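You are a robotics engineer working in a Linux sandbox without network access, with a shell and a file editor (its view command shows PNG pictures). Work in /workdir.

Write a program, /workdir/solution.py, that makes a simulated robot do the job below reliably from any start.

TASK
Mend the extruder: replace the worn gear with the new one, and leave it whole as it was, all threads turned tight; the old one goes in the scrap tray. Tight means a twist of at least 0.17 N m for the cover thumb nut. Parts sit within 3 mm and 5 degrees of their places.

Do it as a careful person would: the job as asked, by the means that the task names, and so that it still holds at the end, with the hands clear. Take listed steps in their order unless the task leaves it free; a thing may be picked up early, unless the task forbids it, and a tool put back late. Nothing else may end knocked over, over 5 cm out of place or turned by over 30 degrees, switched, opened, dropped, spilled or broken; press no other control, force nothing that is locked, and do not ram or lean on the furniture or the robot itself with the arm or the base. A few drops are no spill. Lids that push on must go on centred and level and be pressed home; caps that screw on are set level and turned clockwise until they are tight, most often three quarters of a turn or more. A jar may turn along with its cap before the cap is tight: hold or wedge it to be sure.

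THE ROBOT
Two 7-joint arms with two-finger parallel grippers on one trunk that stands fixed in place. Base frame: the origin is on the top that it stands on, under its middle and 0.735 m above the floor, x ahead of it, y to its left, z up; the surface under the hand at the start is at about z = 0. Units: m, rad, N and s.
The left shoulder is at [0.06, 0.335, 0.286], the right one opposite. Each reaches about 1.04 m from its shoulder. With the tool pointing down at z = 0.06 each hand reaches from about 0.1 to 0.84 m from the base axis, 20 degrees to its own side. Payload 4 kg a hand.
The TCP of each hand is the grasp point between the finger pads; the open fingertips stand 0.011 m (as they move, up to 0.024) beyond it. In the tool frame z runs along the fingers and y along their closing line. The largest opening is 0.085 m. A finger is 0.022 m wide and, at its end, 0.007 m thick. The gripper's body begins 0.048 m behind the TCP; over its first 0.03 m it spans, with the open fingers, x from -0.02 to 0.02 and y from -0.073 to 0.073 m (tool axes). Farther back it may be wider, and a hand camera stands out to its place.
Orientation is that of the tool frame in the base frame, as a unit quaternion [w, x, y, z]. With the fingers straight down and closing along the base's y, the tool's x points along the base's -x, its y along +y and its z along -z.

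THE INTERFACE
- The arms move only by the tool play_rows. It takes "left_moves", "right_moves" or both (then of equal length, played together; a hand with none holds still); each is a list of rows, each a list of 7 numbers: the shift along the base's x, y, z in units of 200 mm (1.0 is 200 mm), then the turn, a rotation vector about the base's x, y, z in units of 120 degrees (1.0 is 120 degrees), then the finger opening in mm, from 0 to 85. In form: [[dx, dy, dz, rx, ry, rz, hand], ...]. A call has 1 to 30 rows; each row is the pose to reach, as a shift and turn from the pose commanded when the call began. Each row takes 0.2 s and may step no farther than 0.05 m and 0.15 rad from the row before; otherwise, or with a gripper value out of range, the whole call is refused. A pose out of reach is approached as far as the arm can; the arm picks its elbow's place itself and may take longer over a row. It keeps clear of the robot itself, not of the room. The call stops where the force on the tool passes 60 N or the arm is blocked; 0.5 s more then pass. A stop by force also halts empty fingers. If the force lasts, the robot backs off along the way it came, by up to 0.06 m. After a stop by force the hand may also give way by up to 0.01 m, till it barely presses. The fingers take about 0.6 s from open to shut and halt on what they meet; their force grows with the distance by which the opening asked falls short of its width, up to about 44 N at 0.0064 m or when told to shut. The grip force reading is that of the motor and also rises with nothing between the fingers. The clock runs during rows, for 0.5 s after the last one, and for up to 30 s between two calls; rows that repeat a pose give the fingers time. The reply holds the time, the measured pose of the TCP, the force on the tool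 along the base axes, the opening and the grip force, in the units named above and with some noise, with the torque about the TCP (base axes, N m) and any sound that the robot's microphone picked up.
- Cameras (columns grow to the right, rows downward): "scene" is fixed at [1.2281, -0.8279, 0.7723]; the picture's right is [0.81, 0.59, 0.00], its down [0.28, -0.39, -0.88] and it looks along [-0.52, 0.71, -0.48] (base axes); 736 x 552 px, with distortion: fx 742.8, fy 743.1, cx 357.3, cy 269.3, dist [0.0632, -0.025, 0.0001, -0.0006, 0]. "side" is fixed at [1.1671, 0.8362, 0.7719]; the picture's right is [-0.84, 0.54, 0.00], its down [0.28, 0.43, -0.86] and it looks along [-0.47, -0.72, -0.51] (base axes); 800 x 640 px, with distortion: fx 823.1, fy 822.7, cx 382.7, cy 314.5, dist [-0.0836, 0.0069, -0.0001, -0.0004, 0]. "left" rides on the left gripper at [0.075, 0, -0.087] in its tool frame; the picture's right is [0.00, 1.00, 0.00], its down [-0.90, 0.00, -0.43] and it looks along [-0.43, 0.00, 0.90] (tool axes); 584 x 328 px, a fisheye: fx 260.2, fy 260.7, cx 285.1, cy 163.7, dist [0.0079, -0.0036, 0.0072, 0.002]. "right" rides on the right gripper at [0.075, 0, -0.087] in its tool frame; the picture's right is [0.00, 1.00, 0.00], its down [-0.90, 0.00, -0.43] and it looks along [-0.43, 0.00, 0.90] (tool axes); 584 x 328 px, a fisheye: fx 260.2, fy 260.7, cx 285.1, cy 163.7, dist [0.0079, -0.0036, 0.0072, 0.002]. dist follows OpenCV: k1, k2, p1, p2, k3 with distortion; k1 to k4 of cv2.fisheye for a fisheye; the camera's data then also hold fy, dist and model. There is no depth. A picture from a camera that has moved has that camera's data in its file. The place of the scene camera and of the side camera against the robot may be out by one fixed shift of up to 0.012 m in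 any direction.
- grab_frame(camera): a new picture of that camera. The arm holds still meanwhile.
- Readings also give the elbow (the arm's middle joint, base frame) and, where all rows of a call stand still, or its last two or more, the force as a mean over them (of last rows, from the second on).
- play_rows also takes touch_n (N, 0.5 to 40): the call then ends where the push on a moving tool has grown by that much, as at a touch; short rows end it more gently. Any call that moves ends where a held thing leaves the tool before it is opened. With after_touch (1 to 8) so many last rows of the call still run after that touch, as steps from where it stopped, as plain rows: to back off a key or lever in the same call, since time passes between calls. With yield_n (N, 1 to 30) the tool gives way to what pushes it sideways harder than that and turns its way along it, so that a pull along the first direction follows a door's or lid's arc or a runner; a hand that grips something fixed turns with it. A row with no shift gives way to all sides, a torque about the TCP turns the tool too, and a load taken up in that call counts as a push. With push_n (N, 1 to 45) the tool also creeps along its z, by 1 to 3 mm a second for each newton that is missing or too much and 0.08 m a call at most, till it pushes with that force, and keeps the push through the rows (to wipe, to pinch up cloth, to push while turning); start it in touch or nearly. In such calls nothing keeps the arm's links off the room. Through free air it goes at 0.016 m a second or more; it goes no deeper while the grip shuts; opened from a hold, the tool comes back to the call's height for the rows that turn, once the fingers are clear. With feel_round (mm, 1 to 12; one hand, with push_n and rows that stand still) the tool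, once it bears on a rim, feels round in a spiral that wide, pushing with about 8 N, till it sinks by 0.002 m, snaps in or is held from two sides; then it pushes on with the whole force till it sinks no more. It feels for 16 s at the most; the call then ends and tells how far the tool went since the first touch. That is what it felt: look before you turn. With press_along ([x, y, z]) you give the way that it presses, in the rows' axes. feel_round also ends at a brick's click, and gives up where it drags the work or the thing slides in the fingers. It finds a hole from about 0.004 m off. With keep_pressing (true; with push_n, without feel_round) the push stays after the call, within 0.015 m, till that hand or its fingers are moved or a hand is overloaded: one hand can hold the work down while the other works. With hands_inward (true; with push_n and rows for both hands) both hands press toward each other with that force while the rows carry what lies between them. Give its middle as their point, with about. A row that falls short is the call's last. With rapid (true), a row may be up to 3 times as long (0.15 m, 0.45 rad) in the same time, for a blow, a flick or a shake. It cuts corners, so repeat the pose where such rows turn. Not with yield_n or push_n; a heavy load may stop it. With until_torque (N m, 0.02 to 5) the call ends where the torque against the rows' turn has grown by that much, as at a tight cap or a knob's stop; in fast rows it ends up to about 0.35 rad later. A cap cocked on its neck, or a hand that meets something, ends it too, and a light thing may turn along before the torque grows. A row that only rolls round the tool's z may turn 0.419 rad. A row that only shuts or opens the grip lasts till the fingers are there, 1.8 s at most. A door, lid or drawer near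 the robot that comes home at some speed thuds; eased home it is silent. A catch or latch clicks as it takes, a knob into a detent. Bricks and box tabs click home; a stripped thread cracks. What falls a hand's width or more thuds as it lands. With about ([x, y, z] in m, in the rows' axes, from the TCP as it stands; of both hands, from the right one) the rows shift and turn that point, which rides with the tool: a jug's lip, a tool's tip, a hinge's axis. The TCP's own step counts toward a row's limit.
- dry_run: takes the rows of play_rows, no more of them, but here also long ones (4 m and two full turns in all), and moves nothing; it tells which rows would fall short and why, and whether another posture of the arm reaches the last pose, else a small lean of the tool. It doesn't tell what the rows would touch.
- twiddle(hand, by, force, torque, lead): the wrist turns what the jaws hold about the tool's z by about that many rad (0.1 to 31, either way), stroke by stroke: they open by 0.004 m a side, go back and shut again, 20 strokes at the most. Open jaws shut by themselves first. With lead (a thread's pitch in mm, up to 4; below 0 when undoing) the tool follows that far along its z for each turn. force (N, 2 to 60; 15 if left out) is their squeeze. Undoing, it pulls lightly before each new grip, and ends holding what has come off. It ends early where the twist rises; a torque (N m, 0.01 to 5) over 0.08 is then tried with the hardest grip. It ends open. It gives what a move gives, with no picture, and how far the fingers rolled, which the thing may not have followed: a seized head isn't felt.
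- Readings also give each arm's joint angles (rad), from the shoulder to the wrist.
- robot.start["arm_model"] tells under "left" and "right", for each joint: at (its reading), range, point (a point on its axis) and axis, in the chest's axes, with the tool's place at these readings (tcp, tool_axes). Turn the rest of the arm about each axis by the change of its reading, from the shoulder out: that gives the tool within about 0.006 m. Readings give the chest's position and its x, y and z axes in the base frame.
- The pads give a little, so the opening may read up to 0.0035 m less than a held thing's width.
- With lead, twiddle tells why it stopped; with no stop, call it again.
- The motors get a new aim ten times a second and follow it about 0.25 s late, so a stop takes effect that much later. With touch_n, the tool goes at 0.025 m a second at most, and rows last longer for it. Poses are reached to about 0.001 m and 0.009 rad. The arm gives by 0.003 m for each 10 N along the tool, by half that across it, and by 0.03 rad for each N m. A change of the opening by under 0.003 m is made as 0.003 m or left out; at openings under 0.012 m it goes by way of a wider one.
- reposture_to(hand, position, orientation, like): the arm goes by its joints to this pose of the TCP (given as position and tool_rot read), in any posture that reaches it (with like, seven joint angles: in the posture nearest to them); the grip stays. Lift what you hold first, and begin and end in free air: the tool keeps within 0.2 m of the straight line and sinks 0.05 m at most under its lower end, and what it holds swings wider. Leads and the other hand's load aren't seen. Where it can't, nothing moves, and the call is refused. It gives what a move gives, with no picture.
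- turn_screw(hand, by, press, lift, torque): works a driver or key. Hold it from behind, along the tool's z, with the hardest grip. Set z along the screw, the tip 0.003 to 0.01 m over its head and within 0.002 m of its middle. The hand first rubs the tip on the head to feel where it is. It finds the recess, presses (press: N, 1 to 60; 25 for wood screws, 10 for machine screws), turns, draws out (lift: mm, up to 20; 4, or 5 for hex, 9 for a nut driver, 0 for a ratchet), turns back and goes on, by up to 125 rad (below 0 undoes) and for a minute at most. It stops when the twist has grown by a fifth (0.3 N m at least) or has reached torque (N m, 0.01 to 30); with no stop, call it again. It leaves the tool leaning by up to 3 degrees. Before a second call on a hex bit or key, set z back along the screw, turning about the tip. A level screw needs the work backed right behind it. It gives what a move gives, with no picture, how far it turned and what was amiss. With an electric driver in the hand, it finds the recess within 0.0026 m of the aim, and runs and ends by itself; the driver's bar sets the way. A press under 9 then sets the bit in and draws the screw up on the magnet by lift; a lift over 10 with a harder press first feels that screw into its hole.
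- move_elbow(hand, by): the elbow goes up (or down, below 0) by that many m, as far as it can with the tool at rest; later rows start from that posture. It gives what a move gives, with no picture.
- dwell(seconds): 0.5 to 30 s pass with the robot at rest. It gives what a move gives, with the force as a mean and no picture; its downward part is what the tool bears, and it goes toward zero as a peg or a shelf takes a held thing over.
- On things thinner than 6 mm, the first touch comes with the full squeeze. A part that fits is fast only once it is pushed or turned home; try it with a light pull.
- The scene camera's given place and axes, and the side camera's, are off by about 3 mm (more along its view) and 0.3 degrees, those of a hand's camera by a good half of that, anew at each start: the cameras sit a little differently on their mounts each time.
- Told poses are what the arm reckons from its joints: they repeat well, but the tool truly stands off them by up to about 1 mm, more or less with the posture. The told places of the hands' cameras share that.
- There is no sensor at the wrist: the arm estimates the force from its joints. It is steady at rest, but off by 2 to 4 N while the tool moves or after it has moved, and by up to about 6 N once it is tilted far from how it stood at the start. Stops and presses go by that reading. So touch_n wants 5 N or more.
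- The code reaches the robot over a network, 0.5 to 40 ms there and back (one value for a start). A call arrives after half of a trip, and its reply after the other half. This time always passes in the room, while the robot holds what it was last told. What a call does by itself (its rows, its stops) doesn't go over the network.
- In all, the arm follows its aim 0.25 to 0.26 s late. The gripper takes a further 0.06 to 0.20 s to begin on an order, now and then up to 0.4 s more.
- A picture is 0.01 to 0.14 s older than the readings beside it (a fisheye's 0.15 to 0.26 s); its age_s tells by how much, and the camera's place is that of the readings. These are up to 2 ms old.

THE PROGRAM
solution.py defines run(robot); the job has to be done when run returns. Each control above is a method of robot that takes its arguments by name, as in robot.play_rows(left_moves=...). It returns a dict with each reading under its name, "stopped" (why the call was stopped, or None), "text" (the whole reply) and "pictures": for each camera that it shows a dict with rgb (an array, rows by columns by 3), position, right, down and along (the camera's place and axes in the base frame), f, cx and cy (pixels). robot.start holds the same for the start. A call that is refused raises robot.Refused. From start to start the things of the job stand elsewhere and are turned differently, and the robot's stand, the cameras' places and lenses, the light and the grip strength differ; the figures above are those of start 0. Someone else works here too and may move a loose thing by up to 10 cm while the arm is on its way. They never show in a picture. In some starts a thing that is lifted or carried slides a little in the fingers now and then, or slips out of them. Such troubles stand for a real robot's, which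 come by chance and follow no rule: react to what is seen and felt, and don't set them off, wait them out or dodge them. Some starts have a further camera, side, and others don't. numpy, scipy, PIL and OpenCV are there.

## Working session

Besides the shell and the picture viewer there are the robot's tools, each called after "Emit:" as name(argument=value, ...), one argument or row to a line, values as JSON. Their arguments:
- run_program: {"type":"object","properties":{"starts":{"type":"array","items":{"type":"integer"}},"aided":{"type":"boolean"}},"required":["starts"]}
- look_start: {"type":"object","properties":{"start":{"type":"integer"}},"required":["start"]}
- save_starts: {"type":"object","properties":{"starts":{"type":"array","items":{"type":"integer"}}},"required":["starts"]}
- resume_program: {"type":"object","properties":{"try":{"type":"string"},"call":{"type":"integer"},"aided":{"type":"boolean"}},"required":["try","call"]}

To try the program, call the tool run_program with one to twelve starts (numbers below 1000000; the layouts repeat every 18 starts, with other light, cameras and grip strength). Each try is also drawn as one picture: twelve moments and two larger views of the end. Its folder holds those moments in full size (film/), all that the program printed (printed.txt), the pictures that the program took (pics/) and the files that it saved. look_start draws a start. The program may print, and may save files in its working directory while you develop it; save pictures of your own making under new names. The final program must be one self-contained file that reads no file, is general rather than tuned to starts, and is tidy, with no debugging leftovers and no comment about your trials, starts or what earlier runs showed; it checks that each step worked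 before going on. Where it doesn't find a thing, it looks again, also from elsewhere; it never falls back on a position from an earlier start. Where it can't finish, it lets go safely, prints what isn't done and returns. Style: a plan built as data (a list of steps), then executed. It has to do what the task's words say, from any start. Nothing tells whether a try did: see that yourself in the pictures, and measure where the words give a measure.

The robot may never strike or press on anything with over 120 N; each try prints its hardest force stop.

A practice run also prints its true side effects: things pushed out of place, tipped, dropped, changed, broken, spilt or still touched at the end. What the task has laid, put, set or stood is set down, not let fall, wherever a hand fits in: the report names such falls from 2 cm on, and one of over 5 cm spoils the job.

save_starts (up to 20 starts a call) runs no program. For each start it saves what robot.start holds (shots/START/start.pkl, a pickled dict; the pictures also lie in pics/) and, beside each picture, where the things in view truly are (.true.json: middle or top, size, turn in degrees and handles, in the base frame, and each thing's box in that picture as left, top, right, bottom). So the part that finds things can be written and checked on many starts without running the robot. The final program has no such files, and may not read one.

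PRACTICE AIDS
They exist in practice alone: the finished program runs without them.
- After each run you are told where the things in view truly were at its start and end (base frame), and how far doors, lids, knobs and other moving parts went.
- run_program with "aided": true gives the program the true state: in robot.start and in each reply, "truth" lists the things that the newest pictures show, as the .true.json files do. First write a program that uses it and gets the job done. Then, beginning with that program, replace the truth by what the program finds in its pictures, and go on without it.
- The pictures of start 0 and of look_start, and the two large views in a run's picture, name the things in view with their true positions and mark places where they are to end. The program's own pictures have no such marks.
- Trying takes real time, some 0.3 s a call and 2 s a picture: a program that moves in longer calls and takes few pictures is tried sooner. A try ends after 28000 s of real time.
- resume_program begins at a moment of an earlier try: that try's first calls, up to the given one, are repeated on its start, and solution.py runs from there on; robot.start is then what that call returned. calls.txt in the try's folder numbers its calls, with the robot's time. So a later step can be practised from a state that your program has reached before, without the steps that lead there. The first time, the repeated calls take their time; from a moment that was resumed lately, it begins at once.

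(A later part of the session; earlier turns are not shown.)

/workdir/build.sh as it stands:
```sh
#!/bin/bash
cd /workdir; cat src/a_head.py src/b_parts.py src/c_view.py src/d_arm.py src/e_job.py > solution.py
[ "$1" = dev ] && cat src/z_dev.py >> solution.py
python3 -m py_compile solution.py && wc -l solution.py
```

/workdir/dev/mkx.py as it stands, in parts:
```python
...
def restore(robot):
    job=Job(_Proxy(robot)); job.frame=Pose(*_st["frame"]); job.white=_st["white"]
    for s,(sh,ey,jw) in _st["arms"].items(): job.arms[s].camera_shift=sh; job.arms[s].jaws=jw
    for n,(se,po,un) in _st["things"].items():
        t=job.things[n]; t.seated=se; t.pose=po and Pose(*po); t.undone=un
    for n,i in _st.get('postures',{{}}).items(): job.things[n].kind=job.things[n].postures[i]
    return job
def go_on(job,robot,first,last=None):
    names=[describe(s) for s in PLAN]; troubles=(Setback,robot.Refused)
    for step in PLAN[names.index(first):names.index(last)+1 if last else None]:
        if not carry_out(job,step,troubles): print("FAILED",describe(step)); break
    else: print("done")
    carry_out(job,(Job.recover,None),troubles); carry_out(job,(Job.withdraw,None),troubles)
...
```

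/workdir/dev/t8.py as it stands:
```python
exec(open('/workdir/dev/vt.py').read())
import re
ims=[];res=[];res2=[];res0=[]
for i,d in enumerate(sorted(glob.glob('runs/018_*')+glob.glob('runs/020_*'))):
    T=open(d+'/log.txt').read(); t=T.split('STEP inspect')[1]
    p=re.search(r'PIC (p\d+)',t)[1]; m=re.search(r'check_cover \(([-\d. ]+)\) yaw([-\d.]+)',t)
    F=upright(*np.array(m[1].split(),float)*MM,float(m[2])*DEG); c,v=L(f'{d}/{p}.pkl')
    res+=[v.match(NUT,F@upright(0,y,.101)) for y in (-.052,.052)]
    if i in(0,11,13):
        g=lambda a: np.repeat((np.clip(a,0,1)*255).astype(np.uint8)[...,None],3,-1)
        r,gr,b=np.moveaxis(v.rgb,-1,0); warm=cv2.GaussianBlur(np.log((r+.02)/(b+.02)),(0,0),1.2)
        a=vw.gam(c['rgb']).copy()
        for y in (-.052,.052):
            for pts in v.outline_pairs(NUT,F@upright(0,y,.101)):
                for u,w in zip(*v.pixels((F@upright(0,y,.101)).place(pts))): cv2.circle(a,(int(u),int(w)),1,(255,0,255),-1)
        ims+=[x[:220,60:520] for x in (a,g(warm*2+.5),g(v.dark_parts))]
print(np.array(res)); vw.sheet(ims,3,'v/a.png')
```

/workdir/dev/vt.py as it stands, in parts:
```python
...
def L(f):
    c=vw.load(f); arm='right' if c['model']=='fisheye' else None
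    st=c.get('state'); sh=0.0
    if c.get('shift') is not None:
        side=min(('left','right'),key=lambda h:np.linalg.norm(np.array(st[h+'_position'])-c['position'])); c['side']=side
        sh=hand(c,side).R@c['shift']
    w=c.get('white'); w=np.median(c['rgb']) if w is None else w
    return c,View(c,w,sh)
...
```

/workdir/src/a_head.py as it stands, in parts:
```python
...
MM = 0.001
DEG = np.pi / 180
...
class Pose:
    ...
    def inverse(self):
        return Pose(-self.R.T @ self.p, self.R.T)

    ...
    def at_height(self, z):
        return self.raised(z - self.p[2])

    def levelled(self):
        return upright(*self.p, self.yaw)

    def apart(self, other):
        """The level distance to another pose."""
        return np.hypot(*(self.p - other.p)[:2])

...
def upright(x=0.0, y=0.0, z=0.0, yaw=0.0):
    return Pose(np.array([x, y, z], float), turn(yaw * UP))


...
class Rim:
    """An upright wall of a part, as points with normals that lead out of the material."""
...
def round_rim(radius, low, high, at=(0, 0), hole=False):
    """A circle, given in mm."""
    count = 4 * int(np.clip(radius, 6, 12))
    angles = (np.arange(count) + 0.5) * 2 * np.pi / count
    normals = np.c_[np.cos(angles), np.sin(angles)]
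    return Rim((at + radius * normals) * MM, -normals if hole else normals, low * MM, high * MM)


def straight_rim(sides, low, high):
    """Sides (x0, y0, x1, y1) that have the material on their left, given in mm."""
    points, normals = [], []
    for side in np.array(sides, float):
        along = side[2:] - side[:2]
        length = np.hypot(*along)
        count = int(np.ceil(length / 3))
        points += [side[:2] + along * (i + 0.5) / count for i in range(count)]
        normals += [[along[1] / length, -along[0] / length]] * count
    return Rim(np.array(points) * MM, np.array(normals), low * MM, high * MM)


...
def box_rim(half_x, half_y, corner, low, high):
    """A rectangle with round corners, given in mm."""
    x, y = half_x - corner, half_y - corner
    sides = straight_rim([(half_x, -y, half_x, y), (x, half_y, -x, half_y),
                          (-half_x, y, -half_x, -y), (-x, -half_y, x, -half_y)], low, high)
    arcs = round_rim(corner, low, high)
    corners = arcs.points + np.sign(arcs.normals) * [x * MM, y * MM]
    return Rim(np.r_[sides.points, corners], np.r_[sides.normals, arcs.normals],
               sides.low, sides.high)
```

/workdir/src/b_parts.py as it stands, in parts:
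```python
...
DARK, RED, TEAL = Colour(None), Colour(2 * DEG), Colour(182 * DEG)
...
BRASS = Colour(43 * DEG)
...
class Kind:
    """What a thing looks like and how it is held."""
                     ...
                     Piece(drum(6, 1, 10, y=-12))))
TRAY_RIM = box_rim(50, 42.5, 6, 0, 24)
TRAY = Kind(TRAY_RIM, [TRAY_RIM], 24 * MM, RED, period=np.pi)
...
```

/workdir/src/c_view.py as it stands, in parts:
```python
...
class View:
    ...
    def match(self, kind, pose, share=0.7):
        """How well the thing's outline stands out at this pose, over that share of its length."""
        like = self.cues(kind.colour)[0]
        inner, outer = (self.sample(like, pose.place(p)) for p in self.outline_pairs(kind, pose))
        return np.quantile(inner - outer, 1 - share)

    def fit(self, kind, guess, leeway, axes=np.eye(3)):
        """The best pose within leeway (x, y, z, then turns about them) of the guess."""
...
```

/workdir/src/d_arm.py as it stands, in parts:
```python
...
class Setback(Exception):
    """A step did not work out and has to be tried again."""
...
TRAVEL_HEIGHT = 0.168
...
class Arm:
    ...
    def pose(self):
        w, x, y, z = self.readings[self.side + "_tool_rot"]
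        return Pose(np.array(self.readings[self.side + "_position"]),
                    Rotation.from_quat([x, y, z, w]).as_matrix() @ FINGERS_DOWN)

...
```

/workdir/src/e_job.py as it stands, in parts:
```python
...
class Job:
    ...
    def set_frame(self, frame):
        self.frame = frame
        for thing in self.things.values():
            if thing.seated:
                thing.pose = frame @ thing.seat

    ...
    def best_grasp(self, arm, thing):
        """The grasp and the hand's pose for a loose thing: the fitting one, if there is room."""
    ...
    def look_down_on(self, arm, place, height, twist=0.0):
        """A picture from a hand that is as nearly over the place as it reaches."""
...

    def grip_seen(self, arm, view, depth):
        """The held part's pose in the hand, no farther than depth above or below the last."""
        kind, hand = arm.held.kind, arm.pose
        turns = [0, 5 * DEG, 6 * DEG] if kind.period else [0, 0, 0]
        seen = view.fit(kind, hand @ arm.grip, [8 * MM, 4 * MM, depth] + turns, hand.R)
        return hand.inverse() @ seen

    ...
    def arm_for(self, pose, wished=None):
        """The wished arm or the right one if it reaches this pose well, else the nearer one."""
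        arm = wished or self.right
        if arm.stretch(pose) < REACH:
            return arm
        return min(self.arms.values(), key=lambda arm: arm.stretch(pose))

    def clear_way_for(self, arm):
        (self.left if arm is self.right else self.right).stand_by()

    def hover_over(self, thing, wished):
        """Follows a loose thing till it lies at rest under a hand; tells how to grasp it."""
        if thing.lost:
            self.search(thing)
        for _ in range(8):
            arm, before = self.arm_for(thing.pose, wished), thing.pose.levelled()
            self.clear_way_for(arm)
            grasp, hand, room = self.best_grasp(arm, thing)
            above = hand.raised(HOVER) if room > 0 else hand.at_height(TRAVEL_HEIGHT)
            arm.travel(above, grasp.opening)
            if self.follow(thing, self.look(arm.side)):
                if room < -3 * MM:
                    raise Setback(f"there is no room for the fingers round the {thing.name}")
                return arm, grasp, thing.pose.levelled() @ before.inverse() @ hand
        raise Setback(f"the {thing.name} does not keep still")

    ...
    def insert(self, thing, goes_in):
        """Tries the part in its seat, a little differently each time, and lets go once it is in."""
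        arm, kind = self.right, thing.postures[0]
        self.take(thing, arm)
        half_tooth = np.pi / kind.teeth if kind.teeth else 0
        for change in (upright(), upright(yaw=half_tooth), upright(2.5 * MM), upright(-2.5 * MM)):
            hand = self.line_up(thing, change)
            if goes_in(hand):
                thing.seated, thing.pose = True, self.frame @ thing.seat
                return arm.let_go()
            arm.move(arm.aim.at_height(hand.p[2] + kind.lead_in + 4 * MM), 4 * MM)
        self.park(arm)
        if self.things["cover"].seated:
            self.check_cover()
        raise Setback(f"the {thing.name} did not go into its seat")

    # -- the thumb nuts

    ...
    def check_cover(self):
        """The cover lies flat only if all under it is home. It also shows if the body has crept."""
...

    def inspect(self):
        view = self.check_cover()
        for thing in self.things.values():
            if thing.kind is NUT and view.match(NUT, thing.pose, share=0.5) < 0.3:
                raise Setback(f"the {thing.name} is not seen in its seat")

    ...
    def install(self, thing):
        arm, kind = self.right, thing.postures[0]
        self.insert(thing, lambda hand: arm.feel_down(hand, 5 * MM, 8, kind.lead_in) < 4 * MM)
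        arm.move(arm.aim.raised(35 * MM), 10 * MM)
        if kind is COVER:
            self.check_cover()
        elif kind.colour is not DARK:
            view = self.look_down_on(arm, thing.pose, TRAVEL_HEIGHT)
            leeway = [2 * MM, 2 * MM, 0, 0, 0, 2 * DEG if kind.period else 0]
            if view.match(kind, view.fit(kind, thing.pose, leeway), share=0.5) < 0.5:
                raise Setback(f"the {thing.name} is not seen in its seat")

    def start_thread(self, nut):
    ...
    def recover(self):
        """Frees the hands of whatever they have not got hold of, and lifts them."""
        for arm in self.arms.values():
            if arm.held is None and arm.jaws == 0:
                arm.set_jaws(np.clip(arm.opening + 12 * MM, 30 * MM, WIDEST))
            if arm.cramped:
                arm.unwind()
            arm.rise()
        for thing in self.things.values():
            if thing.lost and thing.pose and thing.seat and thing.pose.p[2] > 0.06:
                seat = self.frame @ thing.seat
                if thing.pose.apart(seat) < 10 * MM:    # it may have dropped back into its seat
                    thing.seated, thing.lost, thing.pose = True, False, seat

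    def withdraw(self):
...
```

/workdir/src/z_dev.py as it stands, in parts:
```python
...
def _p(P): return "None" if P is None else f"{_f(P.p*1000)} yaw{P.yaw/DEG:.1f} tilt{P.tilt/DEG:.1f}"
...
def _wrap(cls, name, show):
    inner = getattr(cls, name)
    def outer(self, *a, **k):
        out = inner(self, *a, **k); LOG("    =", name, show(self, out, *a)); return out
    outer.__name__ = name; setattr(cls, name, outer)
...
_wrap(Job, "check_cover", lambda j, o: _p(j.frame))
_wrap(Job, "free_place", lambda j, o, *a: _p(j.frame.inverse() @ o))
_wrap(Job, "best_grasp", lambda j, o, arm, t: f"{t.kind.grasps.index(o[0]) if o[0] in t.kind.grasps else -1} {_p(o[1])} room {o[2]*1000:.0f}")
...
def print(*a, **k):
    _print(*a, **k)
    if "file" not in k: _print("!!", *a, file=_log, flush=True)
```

View /workdir/v/a.png

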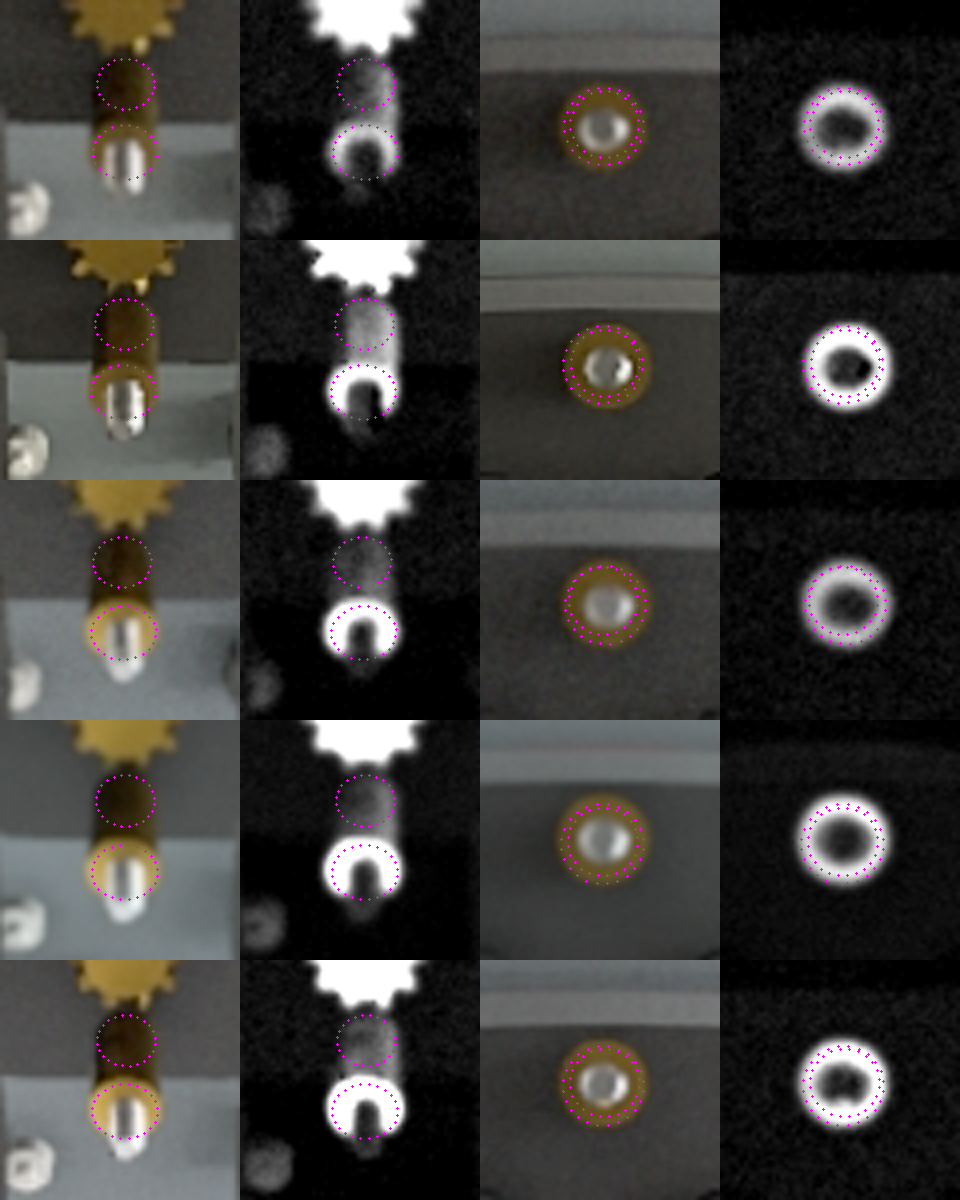

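```bash
cd /workdir; cat > /tmp/t9.py <<'EOF'
__name__='x'; exec(open('/tmp/t8.py').read())
rng=np.random.default_rng(1)
rims=[round_rim(6.8,0,0,(0,y)) for y in (-52,52)]
outline=Rim(np.r_[rims[0].points,rims[1].points],np.r_[rims[0].normals,rims[1].normals],0,0)
K=Kind(outline,[outline],0,BRASS,period=np.pi)
for d,pg,p,fr in data:
    out=[]
    c,v=L(f'{d}/{pg}.pkl')
    for k in range(3):
        g=fr@upright(*rng.uniform(-.006,.006,2),.095,rng.uniform(-3,3)*DEG)
        q=v.fit(K,g,[.008,.008,0,0,0,5*DEG]); e=fr.inverse()@q
        out.append('(%.1f %.1f %.1f m%.2f)'%(*e.p[:2]*1000,e.yaw/DEG,v.match(K,q,.5)))
    print(d[5:],*out)
EOF
python3 /tmp/t9.py
```

```text
020_start360 (-0.3 -0.2 -0.1 m0.94) (-0.3 -0.2 -0.1 m0.95) (-0.2 -0.2 -0.0 m0.95)
020_start361 (-0.1 0.5 -0.1 m1.00) (-0.1 0.5 -0.1 m1.00) (-0.1 0.5 -0.2 m1.00)
020_start362 (0.5 -0.7 -0.0 m1.00) (0.4 -0.7 -0.1 m1.00) (0.5 -0.8 -0.0 m1.00)
020_start363 (0.2 0.4 -0.2 m1.00) (0.3 0.4 -0.2 m1.00) (0.3 0.4 -0.2 m1.00)
020_start364 (0.4 -0.4 -0.4 m1.00) (0.4 -0.3 -0.4 m1.00) (0.4 -0.3 -0.4 m1.00)
020_start365 (-0.4 -0.2 -0.2 m1.00) (-0.4 -0.3 -0.2 m1.00) (-0.4 -0.3 -0.2 m1.00)
020_start366 (0.8 -0.3 -0.3 m1.00) (0.8 -0.3 -0.3 m1.00) (0.8 -0.3 -0.3 m1.00)
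020_start372 (0.5 0.3 -0.4 m1.00) (0.5 0.3 -0.4 m1.00) (0.5 0.3 -0.4 m1.00)
020_start374 (-0.2 0.2 -0.3 m1.00) (-0.2 0.3 -0.3 m1.00) (-0.2 0.3 -0.3 m1.00)
020_start375 (0.0 0.5 -0.0 m1.00) (0.0 0.5 -0.1 m1.00) (-0.0 0.5 -0.0 m1.00)
020_start376 (-0.2 -0.4 0.1 m1.00) (-0.2 -0.4 0.0 m1.00) (-0.2 -0.4 0.1 m1.00)
020_start377 (-0.2 -0.1 0.2 m1.00) (-0.2 -0.1 0.2 m1.00) (-0.2 -0.1 0.2 m1.00)
021_start1001 (-0.1 0.6 -0.2 m1.00) (-0.1 0.6 -0.2 m1.00) (-0.1 0.6 -0.2 m1.00)
021_start1002 (-0.4 0.5 -0.1 m1.00) (-0.4 0.5 -0.1 m1.00) (-0.4 0.5 -0.1 m1.00)
021_start1003 (0.1 -0.3 -0.2 m1.00) (0.1 -0.3 -0.2 m1.00) (0.1 -0.3 -0.2 m1.00)
021_start1004 (-0.4 -0.2 -0.4 m1.00) (-0.4 -0.1 -0.4 m1.00) (-0.4 -0.2 -0.3 m1.00)
021_start1005 (-0.0 0.5 0.1 m1.00) (0.0 0.5 0.1 m1.00) (0.0 0.5 0.1 m1.00)
021_start1006 (-0.5 0.3 -0.2 m1.00) (-0.5 0.3 -0.2 m1.00) (-0.5 0.3 -0.2 m1.00)
021_start367 (-0.3 0.1 -0.0 m1.00) (-0.3 0.1 -0.0 m1.00) (-0.3 0.1 -0.1 m1.00)
021_start368 (-0.8 0.1 -0.4 m0.99) (-0.8 0.1 -0.4 m0.99) (-0.8 0.1 -0.4 m1.00)
021_start369 (0.3 0.1 -0.3 m1.00) (0.3 0.1 -0.3 m1.00) (0.3 0.1 -0.3 m1.00)
021_start370 (-0.3 0.6 -0.2 m1.00) (-0.3 0.6 -0.2 m1.00) (-0.3 0.6 -0.2 m1.00)
021_start371 (-0.1 -1.2 -0.4 m1.00) (-0.1 -1.2 -0.3 m1.00) (-0.1 -1.2 -0.4 m1.00)
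021_start373 (-0.2 0.3 0.2 m1.00) (-0.2 0.2 0.2 m1.00) (-0.2 0.2 0.2 m1.00)
```

```bash
cd /workdir; grep "examine.*TRUE cover" runs/029_start5/log.txt | tail -8 | cut -c1-220; grep -c "= examine" runs/029_start5/log.txt; n=$(grep -n "STEP start thread second" runs/029_start6/log.txt | cut -d: -f1); sed -n "$n,+70p" runs/029_start6/log.txt | sed 's/ t=[0-9.]*//; s/ tilt0\.[0-4]//g; s/move<//; s/ was (.*//' | grep -v "PIC\|fit " | cut -c1-260 | tail -38
```

```text
    = examine first nut True posture 0 (609.3 -231.3 11.0) yaw0.5 tilt0.0 rough (609.8 -232.8 11.0) yaw0.5 tilt0.0 TRUE cover thumb nut (609.0 -231.0 18.0) tilt 0
    = examine second nut False posture 0 (570.9 -69.8 11.0) yaw0.6 tilt0.0 rough (574.6 -39.8 11.0) yaw0.6 tilt0.0 TRUE cover thumb nut (575.0 -36.0 23.0) tilt 147
    = examine second nut False posture 0 (570.9 -69.8 11.0) yaw0.6 tilt0.0 rough (576.6 -39.8 11.0) yaw0.6 tilt0.0 TRUE cover thumb nut (575.0 -36.0 23.0) tilt 147
    = examine second nut False posture 0 (570.9 -69.8 11.0) yaw0.6 tilt0.0 rough (576.6 -39.8 11.0) yaw0.6 tilt0.0 TRUE cover thumb nut (575.0 -36.0 23.0) tilt 147
    = examine second nut False posture 0 (570.9 -69.8 11.0) yaw0.6 tilt0.0 rough (576.6 -39.8 11.0) yaw0.6 tilt0.0 TRUE cover thumb nut (575.0 -36.0 23.0) tilt 147
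    = examine second nut False posture 0 (570.9 -69.8 11.0) yaw0.6 tilt0.0 rough (574.6 -39.8 11.0) yaw0.6 tilt0.0 TRUE cover thumb nut (575.0 -36.0 23.0) tilt 147
93
  #522 r roll<travel  (429.9 -368.3 350.4) yaw154.3 F(-1 -1 -1) Tz-0.02 o=38.4/0 w=0.01 ez=0.69 
  #523 r glide  (510.3 51.0 183.6) yaw-161.7 tilt22.9 F(-2 -2 -3) Tz0.04 o=38.4/0 w=-0.30 ez=0.44 ['right hand out of reach, approached as far as the arm can: row 12 (row 12: joint 6 at its end (1 is at the shoulder); short by 0.006 m and 0.017 rad)']
!! start thread second nut: the right hand could not reach its aim
  #524 r glide  (499.2 42.5 350.9) yaw-161.6 F(-3 -1 -2) Tz-0.05 o=38.4/0 w=-0.26 ez=0.61 
  #525 r recover<carry_out {'hand': 'right', 'position': [0.43, -0.36916, 0.35], 'orientation': [0.0, 0.7071067811865475, 0.7071067811865477, 0.0], 'like': [0.0, 0.2, 0.0, 1.6, 0.0, 1.3, 1.5]} (429.5 -369.6 350.1) yaw-90.3 F(-2 -1 -1) Tz0.07 o=38.4/0 w=1.68 ez
    = best_grasp -1 (517.5 92.2 44.8) yaw-157.0 tilt25.0 room -3
  #526 r roll<travel  (429.9 -369.3 350.2) yaw154.7 tilt0.7 F(-2 -2 2) Tz0.06 o=38.4/0 w=0.02 ez=0.69 
  #527 r glide  (510.4 51.2 183.7) yaw-161.3 tilt22.9 F(-2 -1 -2) Tz0.15 o=38.4/0 w=-0.29 ez=0.44 ['right hand out of reach, approached as far as the arm can: row 12 (row 12: joint 6 at its end (1 is at the shoulder); short by 0.006 m and 0.017 rad)']
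!! start thread second nut: the right hand could not reach its aim
  #528 r glide  (499.6 42.7 351.0) yaw-161.2 F(-4 0 -2) Tz-0.04 o=38.4/0 w=-0.24 ez=0.61 
  #529 r recover<carry_out {'hand': 'right', 'position': [0.43, -0.36916, 0.35], 'orientation': [0.0, 0.7071067811865475, 0.7071067811865477, 0.0], 'like': [0.0, 0.2, 0.0, 1.6, 0.0, 1.3, 1.5]} (430.1 -369.4 349.9) yaw-90.2 F(-4 -2 0) Tz-0.10 o=38.4/0 w=1.69 ez
    = best_grasp -1 (517.5 92.2 44.8) yaw-157.0 tilt25.0 room -3
  #530 r roll<travel  (430.2 -369.7 350.0) yaw154.6 F(-2 -1 -1) Tz0.06 o=38.4/0 w=0.03 ez=0.69 
  #531 r glide  (509.3 50.6 184.1) yaw-161.6 tilt23.1 F(-2 -3 -1) Tz0.06 o=38.4/0 w=-0.31 ez=0.44 ['right hand out of reach, approached as far as the arm can: row 12 (row 12: joint 6 at its end (1 is at the shoulder); short by 0.007 m and 0.017 rad)']
!! start thread second nut: the right hand could not reach its aim
  #532 r glide  (500.0 42.2 350.7) yaw-161.5 F(-2 -2 -0) Tz0.00 o=38.4/0 w=-0.28 ez=0.61 
  #533 r recover<carry_out {'hand': 'right', 'position': [0.43, -0.36916, 0.35], 'orientation': [0.0, 0.7071067811865475, 0.7071067811865477, 0.0], 'like': [0.0, 0.2, 0.0, 1.6, 0.0, 1.3, 1.5]} (429.7 -368.8 349.7) yaw-89.9 F(-2 -1 -3) Tz-0.05 o=38.4/0 w=1.68 e
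    = best_grasp -1 (517.5 92.2 44.8) yaw-157.0 tilt25.0 room -3
  #534 r roll<travel  (429.5 -369.1 349.8) yaw154.5 F(-0 -1 -1) Tz-0.02 o=38.4/0 w=0.02 ez=0.69 
  #535 r glide  (509.9 49.3 184.5) yaw-161.7 tilt22.8 F(-2 -2 -2) Tz0.02 o=38.4/0 w=-0.30 ez=0.45 ['right hand out of reach, approached as far as the arm can: row 12 (row 12: joint 6 at its end (1 is at the shoulder); short by 0.007 m and 0.017 rad)']
!! start thread second nut: the right hand could not reach its aim
  #536 r glide  (500.4 41.5 350.6) yaw-161.7 F(-2 -1 -1) Tz-0.08 o=38.4/0 w=-0.27 ez=0.61 
  #537 r recover<carry_out {'hand': 'right', 'position': [0.43, -0.36916, 0.35], 'orientation': [0.0, 0.7071067811865475, 0.7071067811865477, 0.0], 'like': [0.0, 0.2, 0.0, 1.6, 0.0, 1.3, 1.5]} (430.7 -368.9 349.6) yaw-90.2 F(-2 -1 0) Tz0.00 o=38.4/0 w=1.67 ez=
    = best_grasp -1 (517.5 92.2 44.8) yaw-157.0 tilt25.0 room -3
  #538 r roll<travel  (430.8 -368.9 350.1) yaw154.7 tilt0.5 F(-0 -0 -0) Tz-0.10 o=38.4/0 w=0.04 ez=0.69 
  #539 r glide  (508.6 49.5 185.2) yaw-161.6 tilt23.1 F(-4 -2 -0) Tz-0.03 o=38.4/0 w=-0.31 ez=0.44 ['right hand out of reach, approached as far as the arm can: row 12 (row 12: joint 6 at its end (1 is at the shoulder); short by 0.007 m and 0.017 rad)']
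!! start thread second nut: the right hand could not reach its aim
  #540 r glide  (499.8 42.4 350.1) yaw-161.5 F(-2 -2 0) Tz-0.04 o=38.4/0 w=-0.28 ez=0.61 
  #541 r recover<carry_out {'hand': 'right', 'position': [0.43, -0.36916, 0.35], 'orientation': [0.0, 0.7071067811865475, 0.7071067811865477, 0.0], 'like': [0.0, 0.2, 0.0, 1.6, 0.0, 1.3, 1.5]} (430.1 -369.0 350.4) yaw-90.2 F(-2 -0 -1) Tz-0.08 o=38.4/0 w=1.68 e
    = best_grasp -1 (517.5 92.2 44.8) yaw-157.0 tilt25.0 room -3
  #542 r roll<travel  (430.1 -369.3 350.5) yaw154.7 F(-2 -1 -0) Tz0.09 o=38.4/0 w=0.02 ez=0.69 
  #543 r glide  (509.8 50.9 183.9) yaw-161.3 tilt22.9 F(-3 -3 -2) Tz0.12 o=38.4/0 w=-0.30 ez=0.44 ['right hand out of reach, approached as far as the arm can: row 12 (row 12: joint 6 at its end (1 is at the shoulder); short by 0.006 m and 0.017 rad)']
!! start thread second nut: the right hand could not reach its aim
STEP recover call 543
  #544 r glide  (499.4 41.9 350.5) yaw-161.5 F(-3 -2 -1) Tz-0.03 o=38.4/0 w=-0.25 ez=0.61 
  #545 r recover<carry_out {'hand': 'right', 'position': [0.43, -0.36916, 0.35], 'orientation': [0.0, 0.7071067811865475, 0.7071067811865477, 0.0], 'like': [0.0, 0.2, 0.0, 1.6, 0.0, 1.3, 1.5]} (429.7 -369.5 350.3) yaw-90.0 F(-2 1 -1) Tz-0.01 o=38.4/0 w=1.68 ez
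STEP withdraw call 545
!! Not done: start thread second nut, tighten second nut, inspect
```

```bash
cd /workdir; python3 - <<'EOF'
def sub(f,a,b):
    s=open(f).read(); assert s.count(a)==1,(f,a,s.count(a)); open(f,'w').write(s.replace(a,b))
sub('src/a_head.py','''def straight_rim(''','''def joined(first, second):
    return Rim(np.r_[first.points, second.points], np.r_[first.normals, second.normals],
               first.low, first.high)


def straight_rim(''')
sub('src/a_head.py','''    corners = arcs.points + np.sign(arcs.normals) * [x * MM, y * MM]
    return Rim(np.r_[sides.points, corners], np.r_[sides.normals, arcs.normals],
               sides.low, sides.high)
''','''    arcs.points += np.sign(arcs.normals) * [x * MM, y * MM]
    return joined(sides, arcs)
''')
sub('src/b_parts.py','''TRAY_RIM = box''','''POST_RIMS = joined(round_rim(6.8, 0, 0, (0, -52)), round_rim(6.8, 0, 0, (0, 52)))
POST_TOPS = Kind(POST_RIMS, [POST_RIMS], 0.0, BRASS, period=np.pi)      # the cover lies on them
TRAY_RIM = box''')
sub('src/e_job.py','''            arm, before = self.arm_for(thing.pose, wished), thing.pose.levelled()
            self.clear_way_for(arm)
            grasp, hand, room = self.best_grasp(arm, thing)
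''','''            arm, before = self.arm_for(thing.pose, wished), thing.pose.levelled()
            grasp, hand, room = self.best_grasp(arm, thing)
            if grasp.leans:     # then it is the wrist that has to be within reach
                arm = self.arm_for(hand @ upright(z=0.3), arm)
                grasp, hand, room = self.best_grasp(arm, thing)
            self.clear_way_for(arm)
''')
sub('src/e_job.py','''        if self.things["cover"].seated:
            self.check_cover()
        raise''','''        if self.things["cover"].seated:
            self.check_cover()
        else:
            self.check_posts()
        raise''')
sub('src/e_job.py','''    def inspect(self):''','''    def check_posts(self):
        """While the cover is off, the tops of its posts show if the body has crept."""
        tops = self.frame @ self.things["cover"].seat
        view = self.look_down_on(self.right, tops, TRAVEL_HEIGHT)
        seen = view.fit(POST_TOPS, tops, [8 * MM, 8 * MM, 0, 0, 0, 5 * DEG])
        if view.match(POST_TOPS, seen, share=0.5) > 0.5:
            self.set_frame(seen.at_height(0))

    def inspect(self):''')
sub('src/e_job.py','''        elif kind.colour is not DARK:
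            view = self.look_down_on(arm, thing.pose, TRAVEL_HEIGHT)
            leeway = [2 * MM, 2 * MM, 0, 0, 0, 2 * DEG if kind.period else 0]
            if view.match(kind, view.fit(kind, thing.pose, leeway), share=0.5) < 0.5:
                raise Setback(f"the {thing.name} is not seen in its seat")
''','''        elif self.missing_from_seat(thing):
            raise Setback(f"the {thing.name} is not seen in its seat")
''')
sub('src/e_job.py','''    def grip_seen(self''','''    def missing_from_seat(self, thing):
        """Looks whether a coloured part is in its seat. Of a dark one the fingers tell better."""
        kind, seat = thing.postures[0], self.frame @ thing.seat
        if kind.colour is DARK:
            return False
        view = self.look_down_on(self.right, seat, TRAVEL_HEIGHT)
        seen = view.fit(kind, seat, [2 * MM, 2 * MM, 0, 0, 0, 2 * DEG if kind.period else 0])
        return view.match(kind, seen, share=0.5) < 0.5

    def grip_seen(self''')
sub('src/e_job.py','''                if thing.pose.apart(seat) < 10 * MM:    # it may have dropped back into its seat
                    thing.seated, thing.lost, thing.pose = True, False, seat
''','''                if thing.pose.apart(seat) < 10 * MM and not self.missing_from_seat(thing):
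                    thing.seated, thing.lost, thing.pose = True, False, seat
''')
sub('src/e_job.py','''        """Frees the hands of whatever they have not got hold of, and lifts them."""''','''        """Frees and lifts the hands. A part that slipped over its seat may have dropped into it."""''')
sub('src/z_dev.py','''_wrap(Job, "free_place"''','''_wrap(Job, "check_posts", lambda j, o: _p(j.frame))
_wrap(Job, "missing_from_seat", lambda j, o, t: f"{t.name} {o}")
_wrap(Job, "free_place"''')
EOF
awk 'length>100 {print FILENAME": "FNR}' src/[a-e]*.py
grep -n -m1 -B3 "did not go into" runs/029_start13/log.txt | cut -c1-120; grep -m1 -A2 "idler is not in its seat" runs/029_start13/log.txt | cut -c1-100
cat > dev/x.py <<'EOF'
def run(robot):
    job = restore(robot); b = job.things["idler"]; b.lost = True; b.pose = upright(0.65, -0.18, 0.011)
    go_on(job, robot, "install idler", "install cover")
EOF
python3 dev/mkx.py 029_start13 255 13 dev/x.py
```

```text
487-  #350 t=580.2 r move<glide  (665.0 -194.1 72.9) yaw-90.5 tilt0.2 F(-0 -2 1) Tz0.04 o=84.8/0 w=0.80 ez=0.44 
488-  #351 t=580.2 PIC p056 right
489-    = spot idler r20 (655.6 -195.2 11.0) yaw-0.2 tilt0.0 m1.00
490:!! install idler: the idler did not go into its seat
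!! install idler: the idler is not in its seat
  #272 t=448.0 r set_jaws<recover  (573.1 -43.0 101.1) yaw-89.5 tilt0.2 F(0 -1 0) Tz0.14 o=60.5/0 w=
  #273 t=449.1 r move<glide  (579.1 -44.3 168.8) yaw-90.0 tilt0.1 F(0 -1 0) Tz-0.03 o=60.5/0 w=1.11 
1535 solution.py
```

Emit:
resume_program(
  try="029_start13",
  call=273,
  aided=true,
)

```text
start 13: the program ran to its end; ended at 588 s after 116 calls; force stops 0; side effects: none; picture: runs/030_start13/film.png
truly, at the start (base frame, m): new gear middle [0.466, -0.094, 0.024], turned 59.0 degrees; idler arm middle [0.579, -0.049, 0.086], turned 90.0 degrees; shaft bearing middle [0.57, -0.07, 0.099], turned 90.0 degrees; gear cover middle [0.57, -0.07, 0.098], turned 90.0 degrees; cover thumb nut middle [0.57, -0.122, 0.108], turned 90.0 degrees; cover thumb nut middle [0.57, -0.018, 0.108], turned 90.0 degrees; worn gear middle [0.57, -0.07, 0.082], turned 90.0 degrees; extruder scrap top [0.473, 0.095, 0.015], turned -152.0 degrees; scrap tray middle [0.473, 0.095, 0.023], turned -152.0 degrees; leaflet middle [0.269, -0.09, 0.133], turned 97.0 degrees; extruder body middle [0.57, -0.07, 0.059], turned 90.0 degrees; extruder service board middle [0.57, -0.07, 0.011], turned 90.0 degrees
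truly, at the end (base frame, m): new gear middle [0.573, -0.069, 0.082], turned 55.0 degrees; idler arm middle [0.583, -0.048, 0.086], turned 90.0 degrees; shaft bearing middle [0.573, -0.069, 0.099], turned 90.0 degrees; gear cover middle [0.574, -0.068, 0.098], turned 89.0 degrees; cover thumb nut middle [0.594, -0.158, 0.018], turned 177.0 degrees; cover thumb nut middle [0.571, 0.052, 0.018], turned 158.0 degrees; worn gear middle [0.473, 0.096, 0.028], turned 82.0 degrees; extruder scrap top [0.473, 0.095, 0.015], turned -152.0 degrees; leaflet middle [0.269, -0.09, 0.133], turned 97.0 degrees; scrap tray middle [0.473, 0.095, 0.023], turned -152.0 degrees
install idler: the idler did not go into its seat
done
```

```bash
cd /workdir; grep "^!!\|^STEP\|= check\|= missing\|= feel\|= exam" runs/030_start13/log.txt | cut -c1-120
```

```text
STEP install idler call 0
    = examine idler True posture 0 (646.2 -182.7 11.0) yaw-0.8 tilt0.0 rough (647.2 -182.5 11.0) yaw0.1 tilt0.0 TRUE idl
    = feel_down short -0.4
    = feel_down short 13.4
    = feel_down short 13.6
    = feel_down short 13.2
    = feel_down short 13.5
    = feel_down short -0.1
    = check_posts (572.9 -69.2 0.0) yaw-0.7 tilt0.0
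!! install idler: the idler did not go into its seat
    = feel_down short -0.4
    = feel_down short -0.1
    = missing_from_seat idler False
STEP install bearing call 79
    = feel_down short -0.3
    = feel_down short -0.2
    = missing_from_seat bearing False
STEP install cover call 95
    = feel_down short 0.1
    = feel_down short 0.4
    = check_cover (573.2 -68.7 0.0) yaw-0.9 tilt0.0
!! done
STEP recover call 114
STEP withdraw call 115
```

```bash
cd /workdir; cp -r src src_v030; ./build.sh; python3 -m pyflakes solution.py 2>&1 | head; python3 - <<'EOF'
import ast,re,collections
s=open('/workdir/solution.py').read(); t=ast.parse(s)
names=[n.name for n in ast.walk(t) if isinstance(n,(ast.FunctionDef,ast.ClassDef))]
names+=[x.id for n in t.body if isinstance(n,ast.Assign) for tg in n.targets for x in ast.walk(tg) if isinstance(x,ast.Name)]
names+=[a.asname or a.name for n in t.body if isinstance(n,(ast.Import,ast.ImportFrom)) for a in n.names]
print([n for n in names if len(re.findall(r'\b%s\b'%n,s))<2])
print(re.findall(r'#.*',s))
print([w for w in ('open(','pickle','truth','print(') if w in s], s.count('print('))
EOF
./build.sh dev
```

```text
1462 solution.py
python3.13: No module named pyflakes
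['__matmul__', '__post_init__']
['# ---------------------------------------------------------------- geometry', '# ---------------------------------------------------------------- the things of the job', '# the rims by which its pose is measured', '# the turn after which it looks the same, 0 if round', '# from which on it counts as seen', '# the one for fitting it, then others for getting it out of a corner', '# how far it slides down its shaft, pins or studs', '# the tilts about its x axis at which it rests if it falls over', '# its shape for telling those apart, the widest piece first', "# once fallen: the hand's poses before and after a quarter turn", "# less on the camera's side", "# The fingertips' corners clear the board at first, and all but touch it at the end.", '# the cover lies on them', '# how far above its seat a nut rests before the thread takes it', "# its place in the extruder's frame", '# where it was last seen or left, in the base frame', '# it has to be looked for, near that pose first', '# of a nut: how far it has been turned back, at most', "# The service board and what is fixed to it, in the extruder's frame: the extruder's foot, its", "# body and the idler's handle, the two rails of the cover's rest and a peg.", '# ---------------------------------------------------------------- seeing', '# ---------------------------------------------------------------- moving', '# joint angles that are far from all limits', '# the camera toward the other arm', '# a joint has come to its end', '# the thing in the fingers', '# how it was taken', "# its pose in the hand's frame", '# ---------------------------------------------------------------- the job', '# turns of the hand that put its camera on different sides', '# N m, with a margin over the 0.17 asked for', "#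 the extruder's pose", '# how each camera shows the grey board', '# places on the board that turned out not to be free', '# -- the room on the board', '# -- looking', '# the table is brown too', '# nothing dark may stand in the line of sight either', '# either end may be the handle', '# -- handling', '# then it is the wrist that has to be within reach', '# its ribs make it tip as the fingers shut; the board levels it', '# -- the thumb nuts', '# off its stud, it must not be turned', '# -- the steps of the plan', '# -- between the steps']
['print('] 2
1535 solution.py
```

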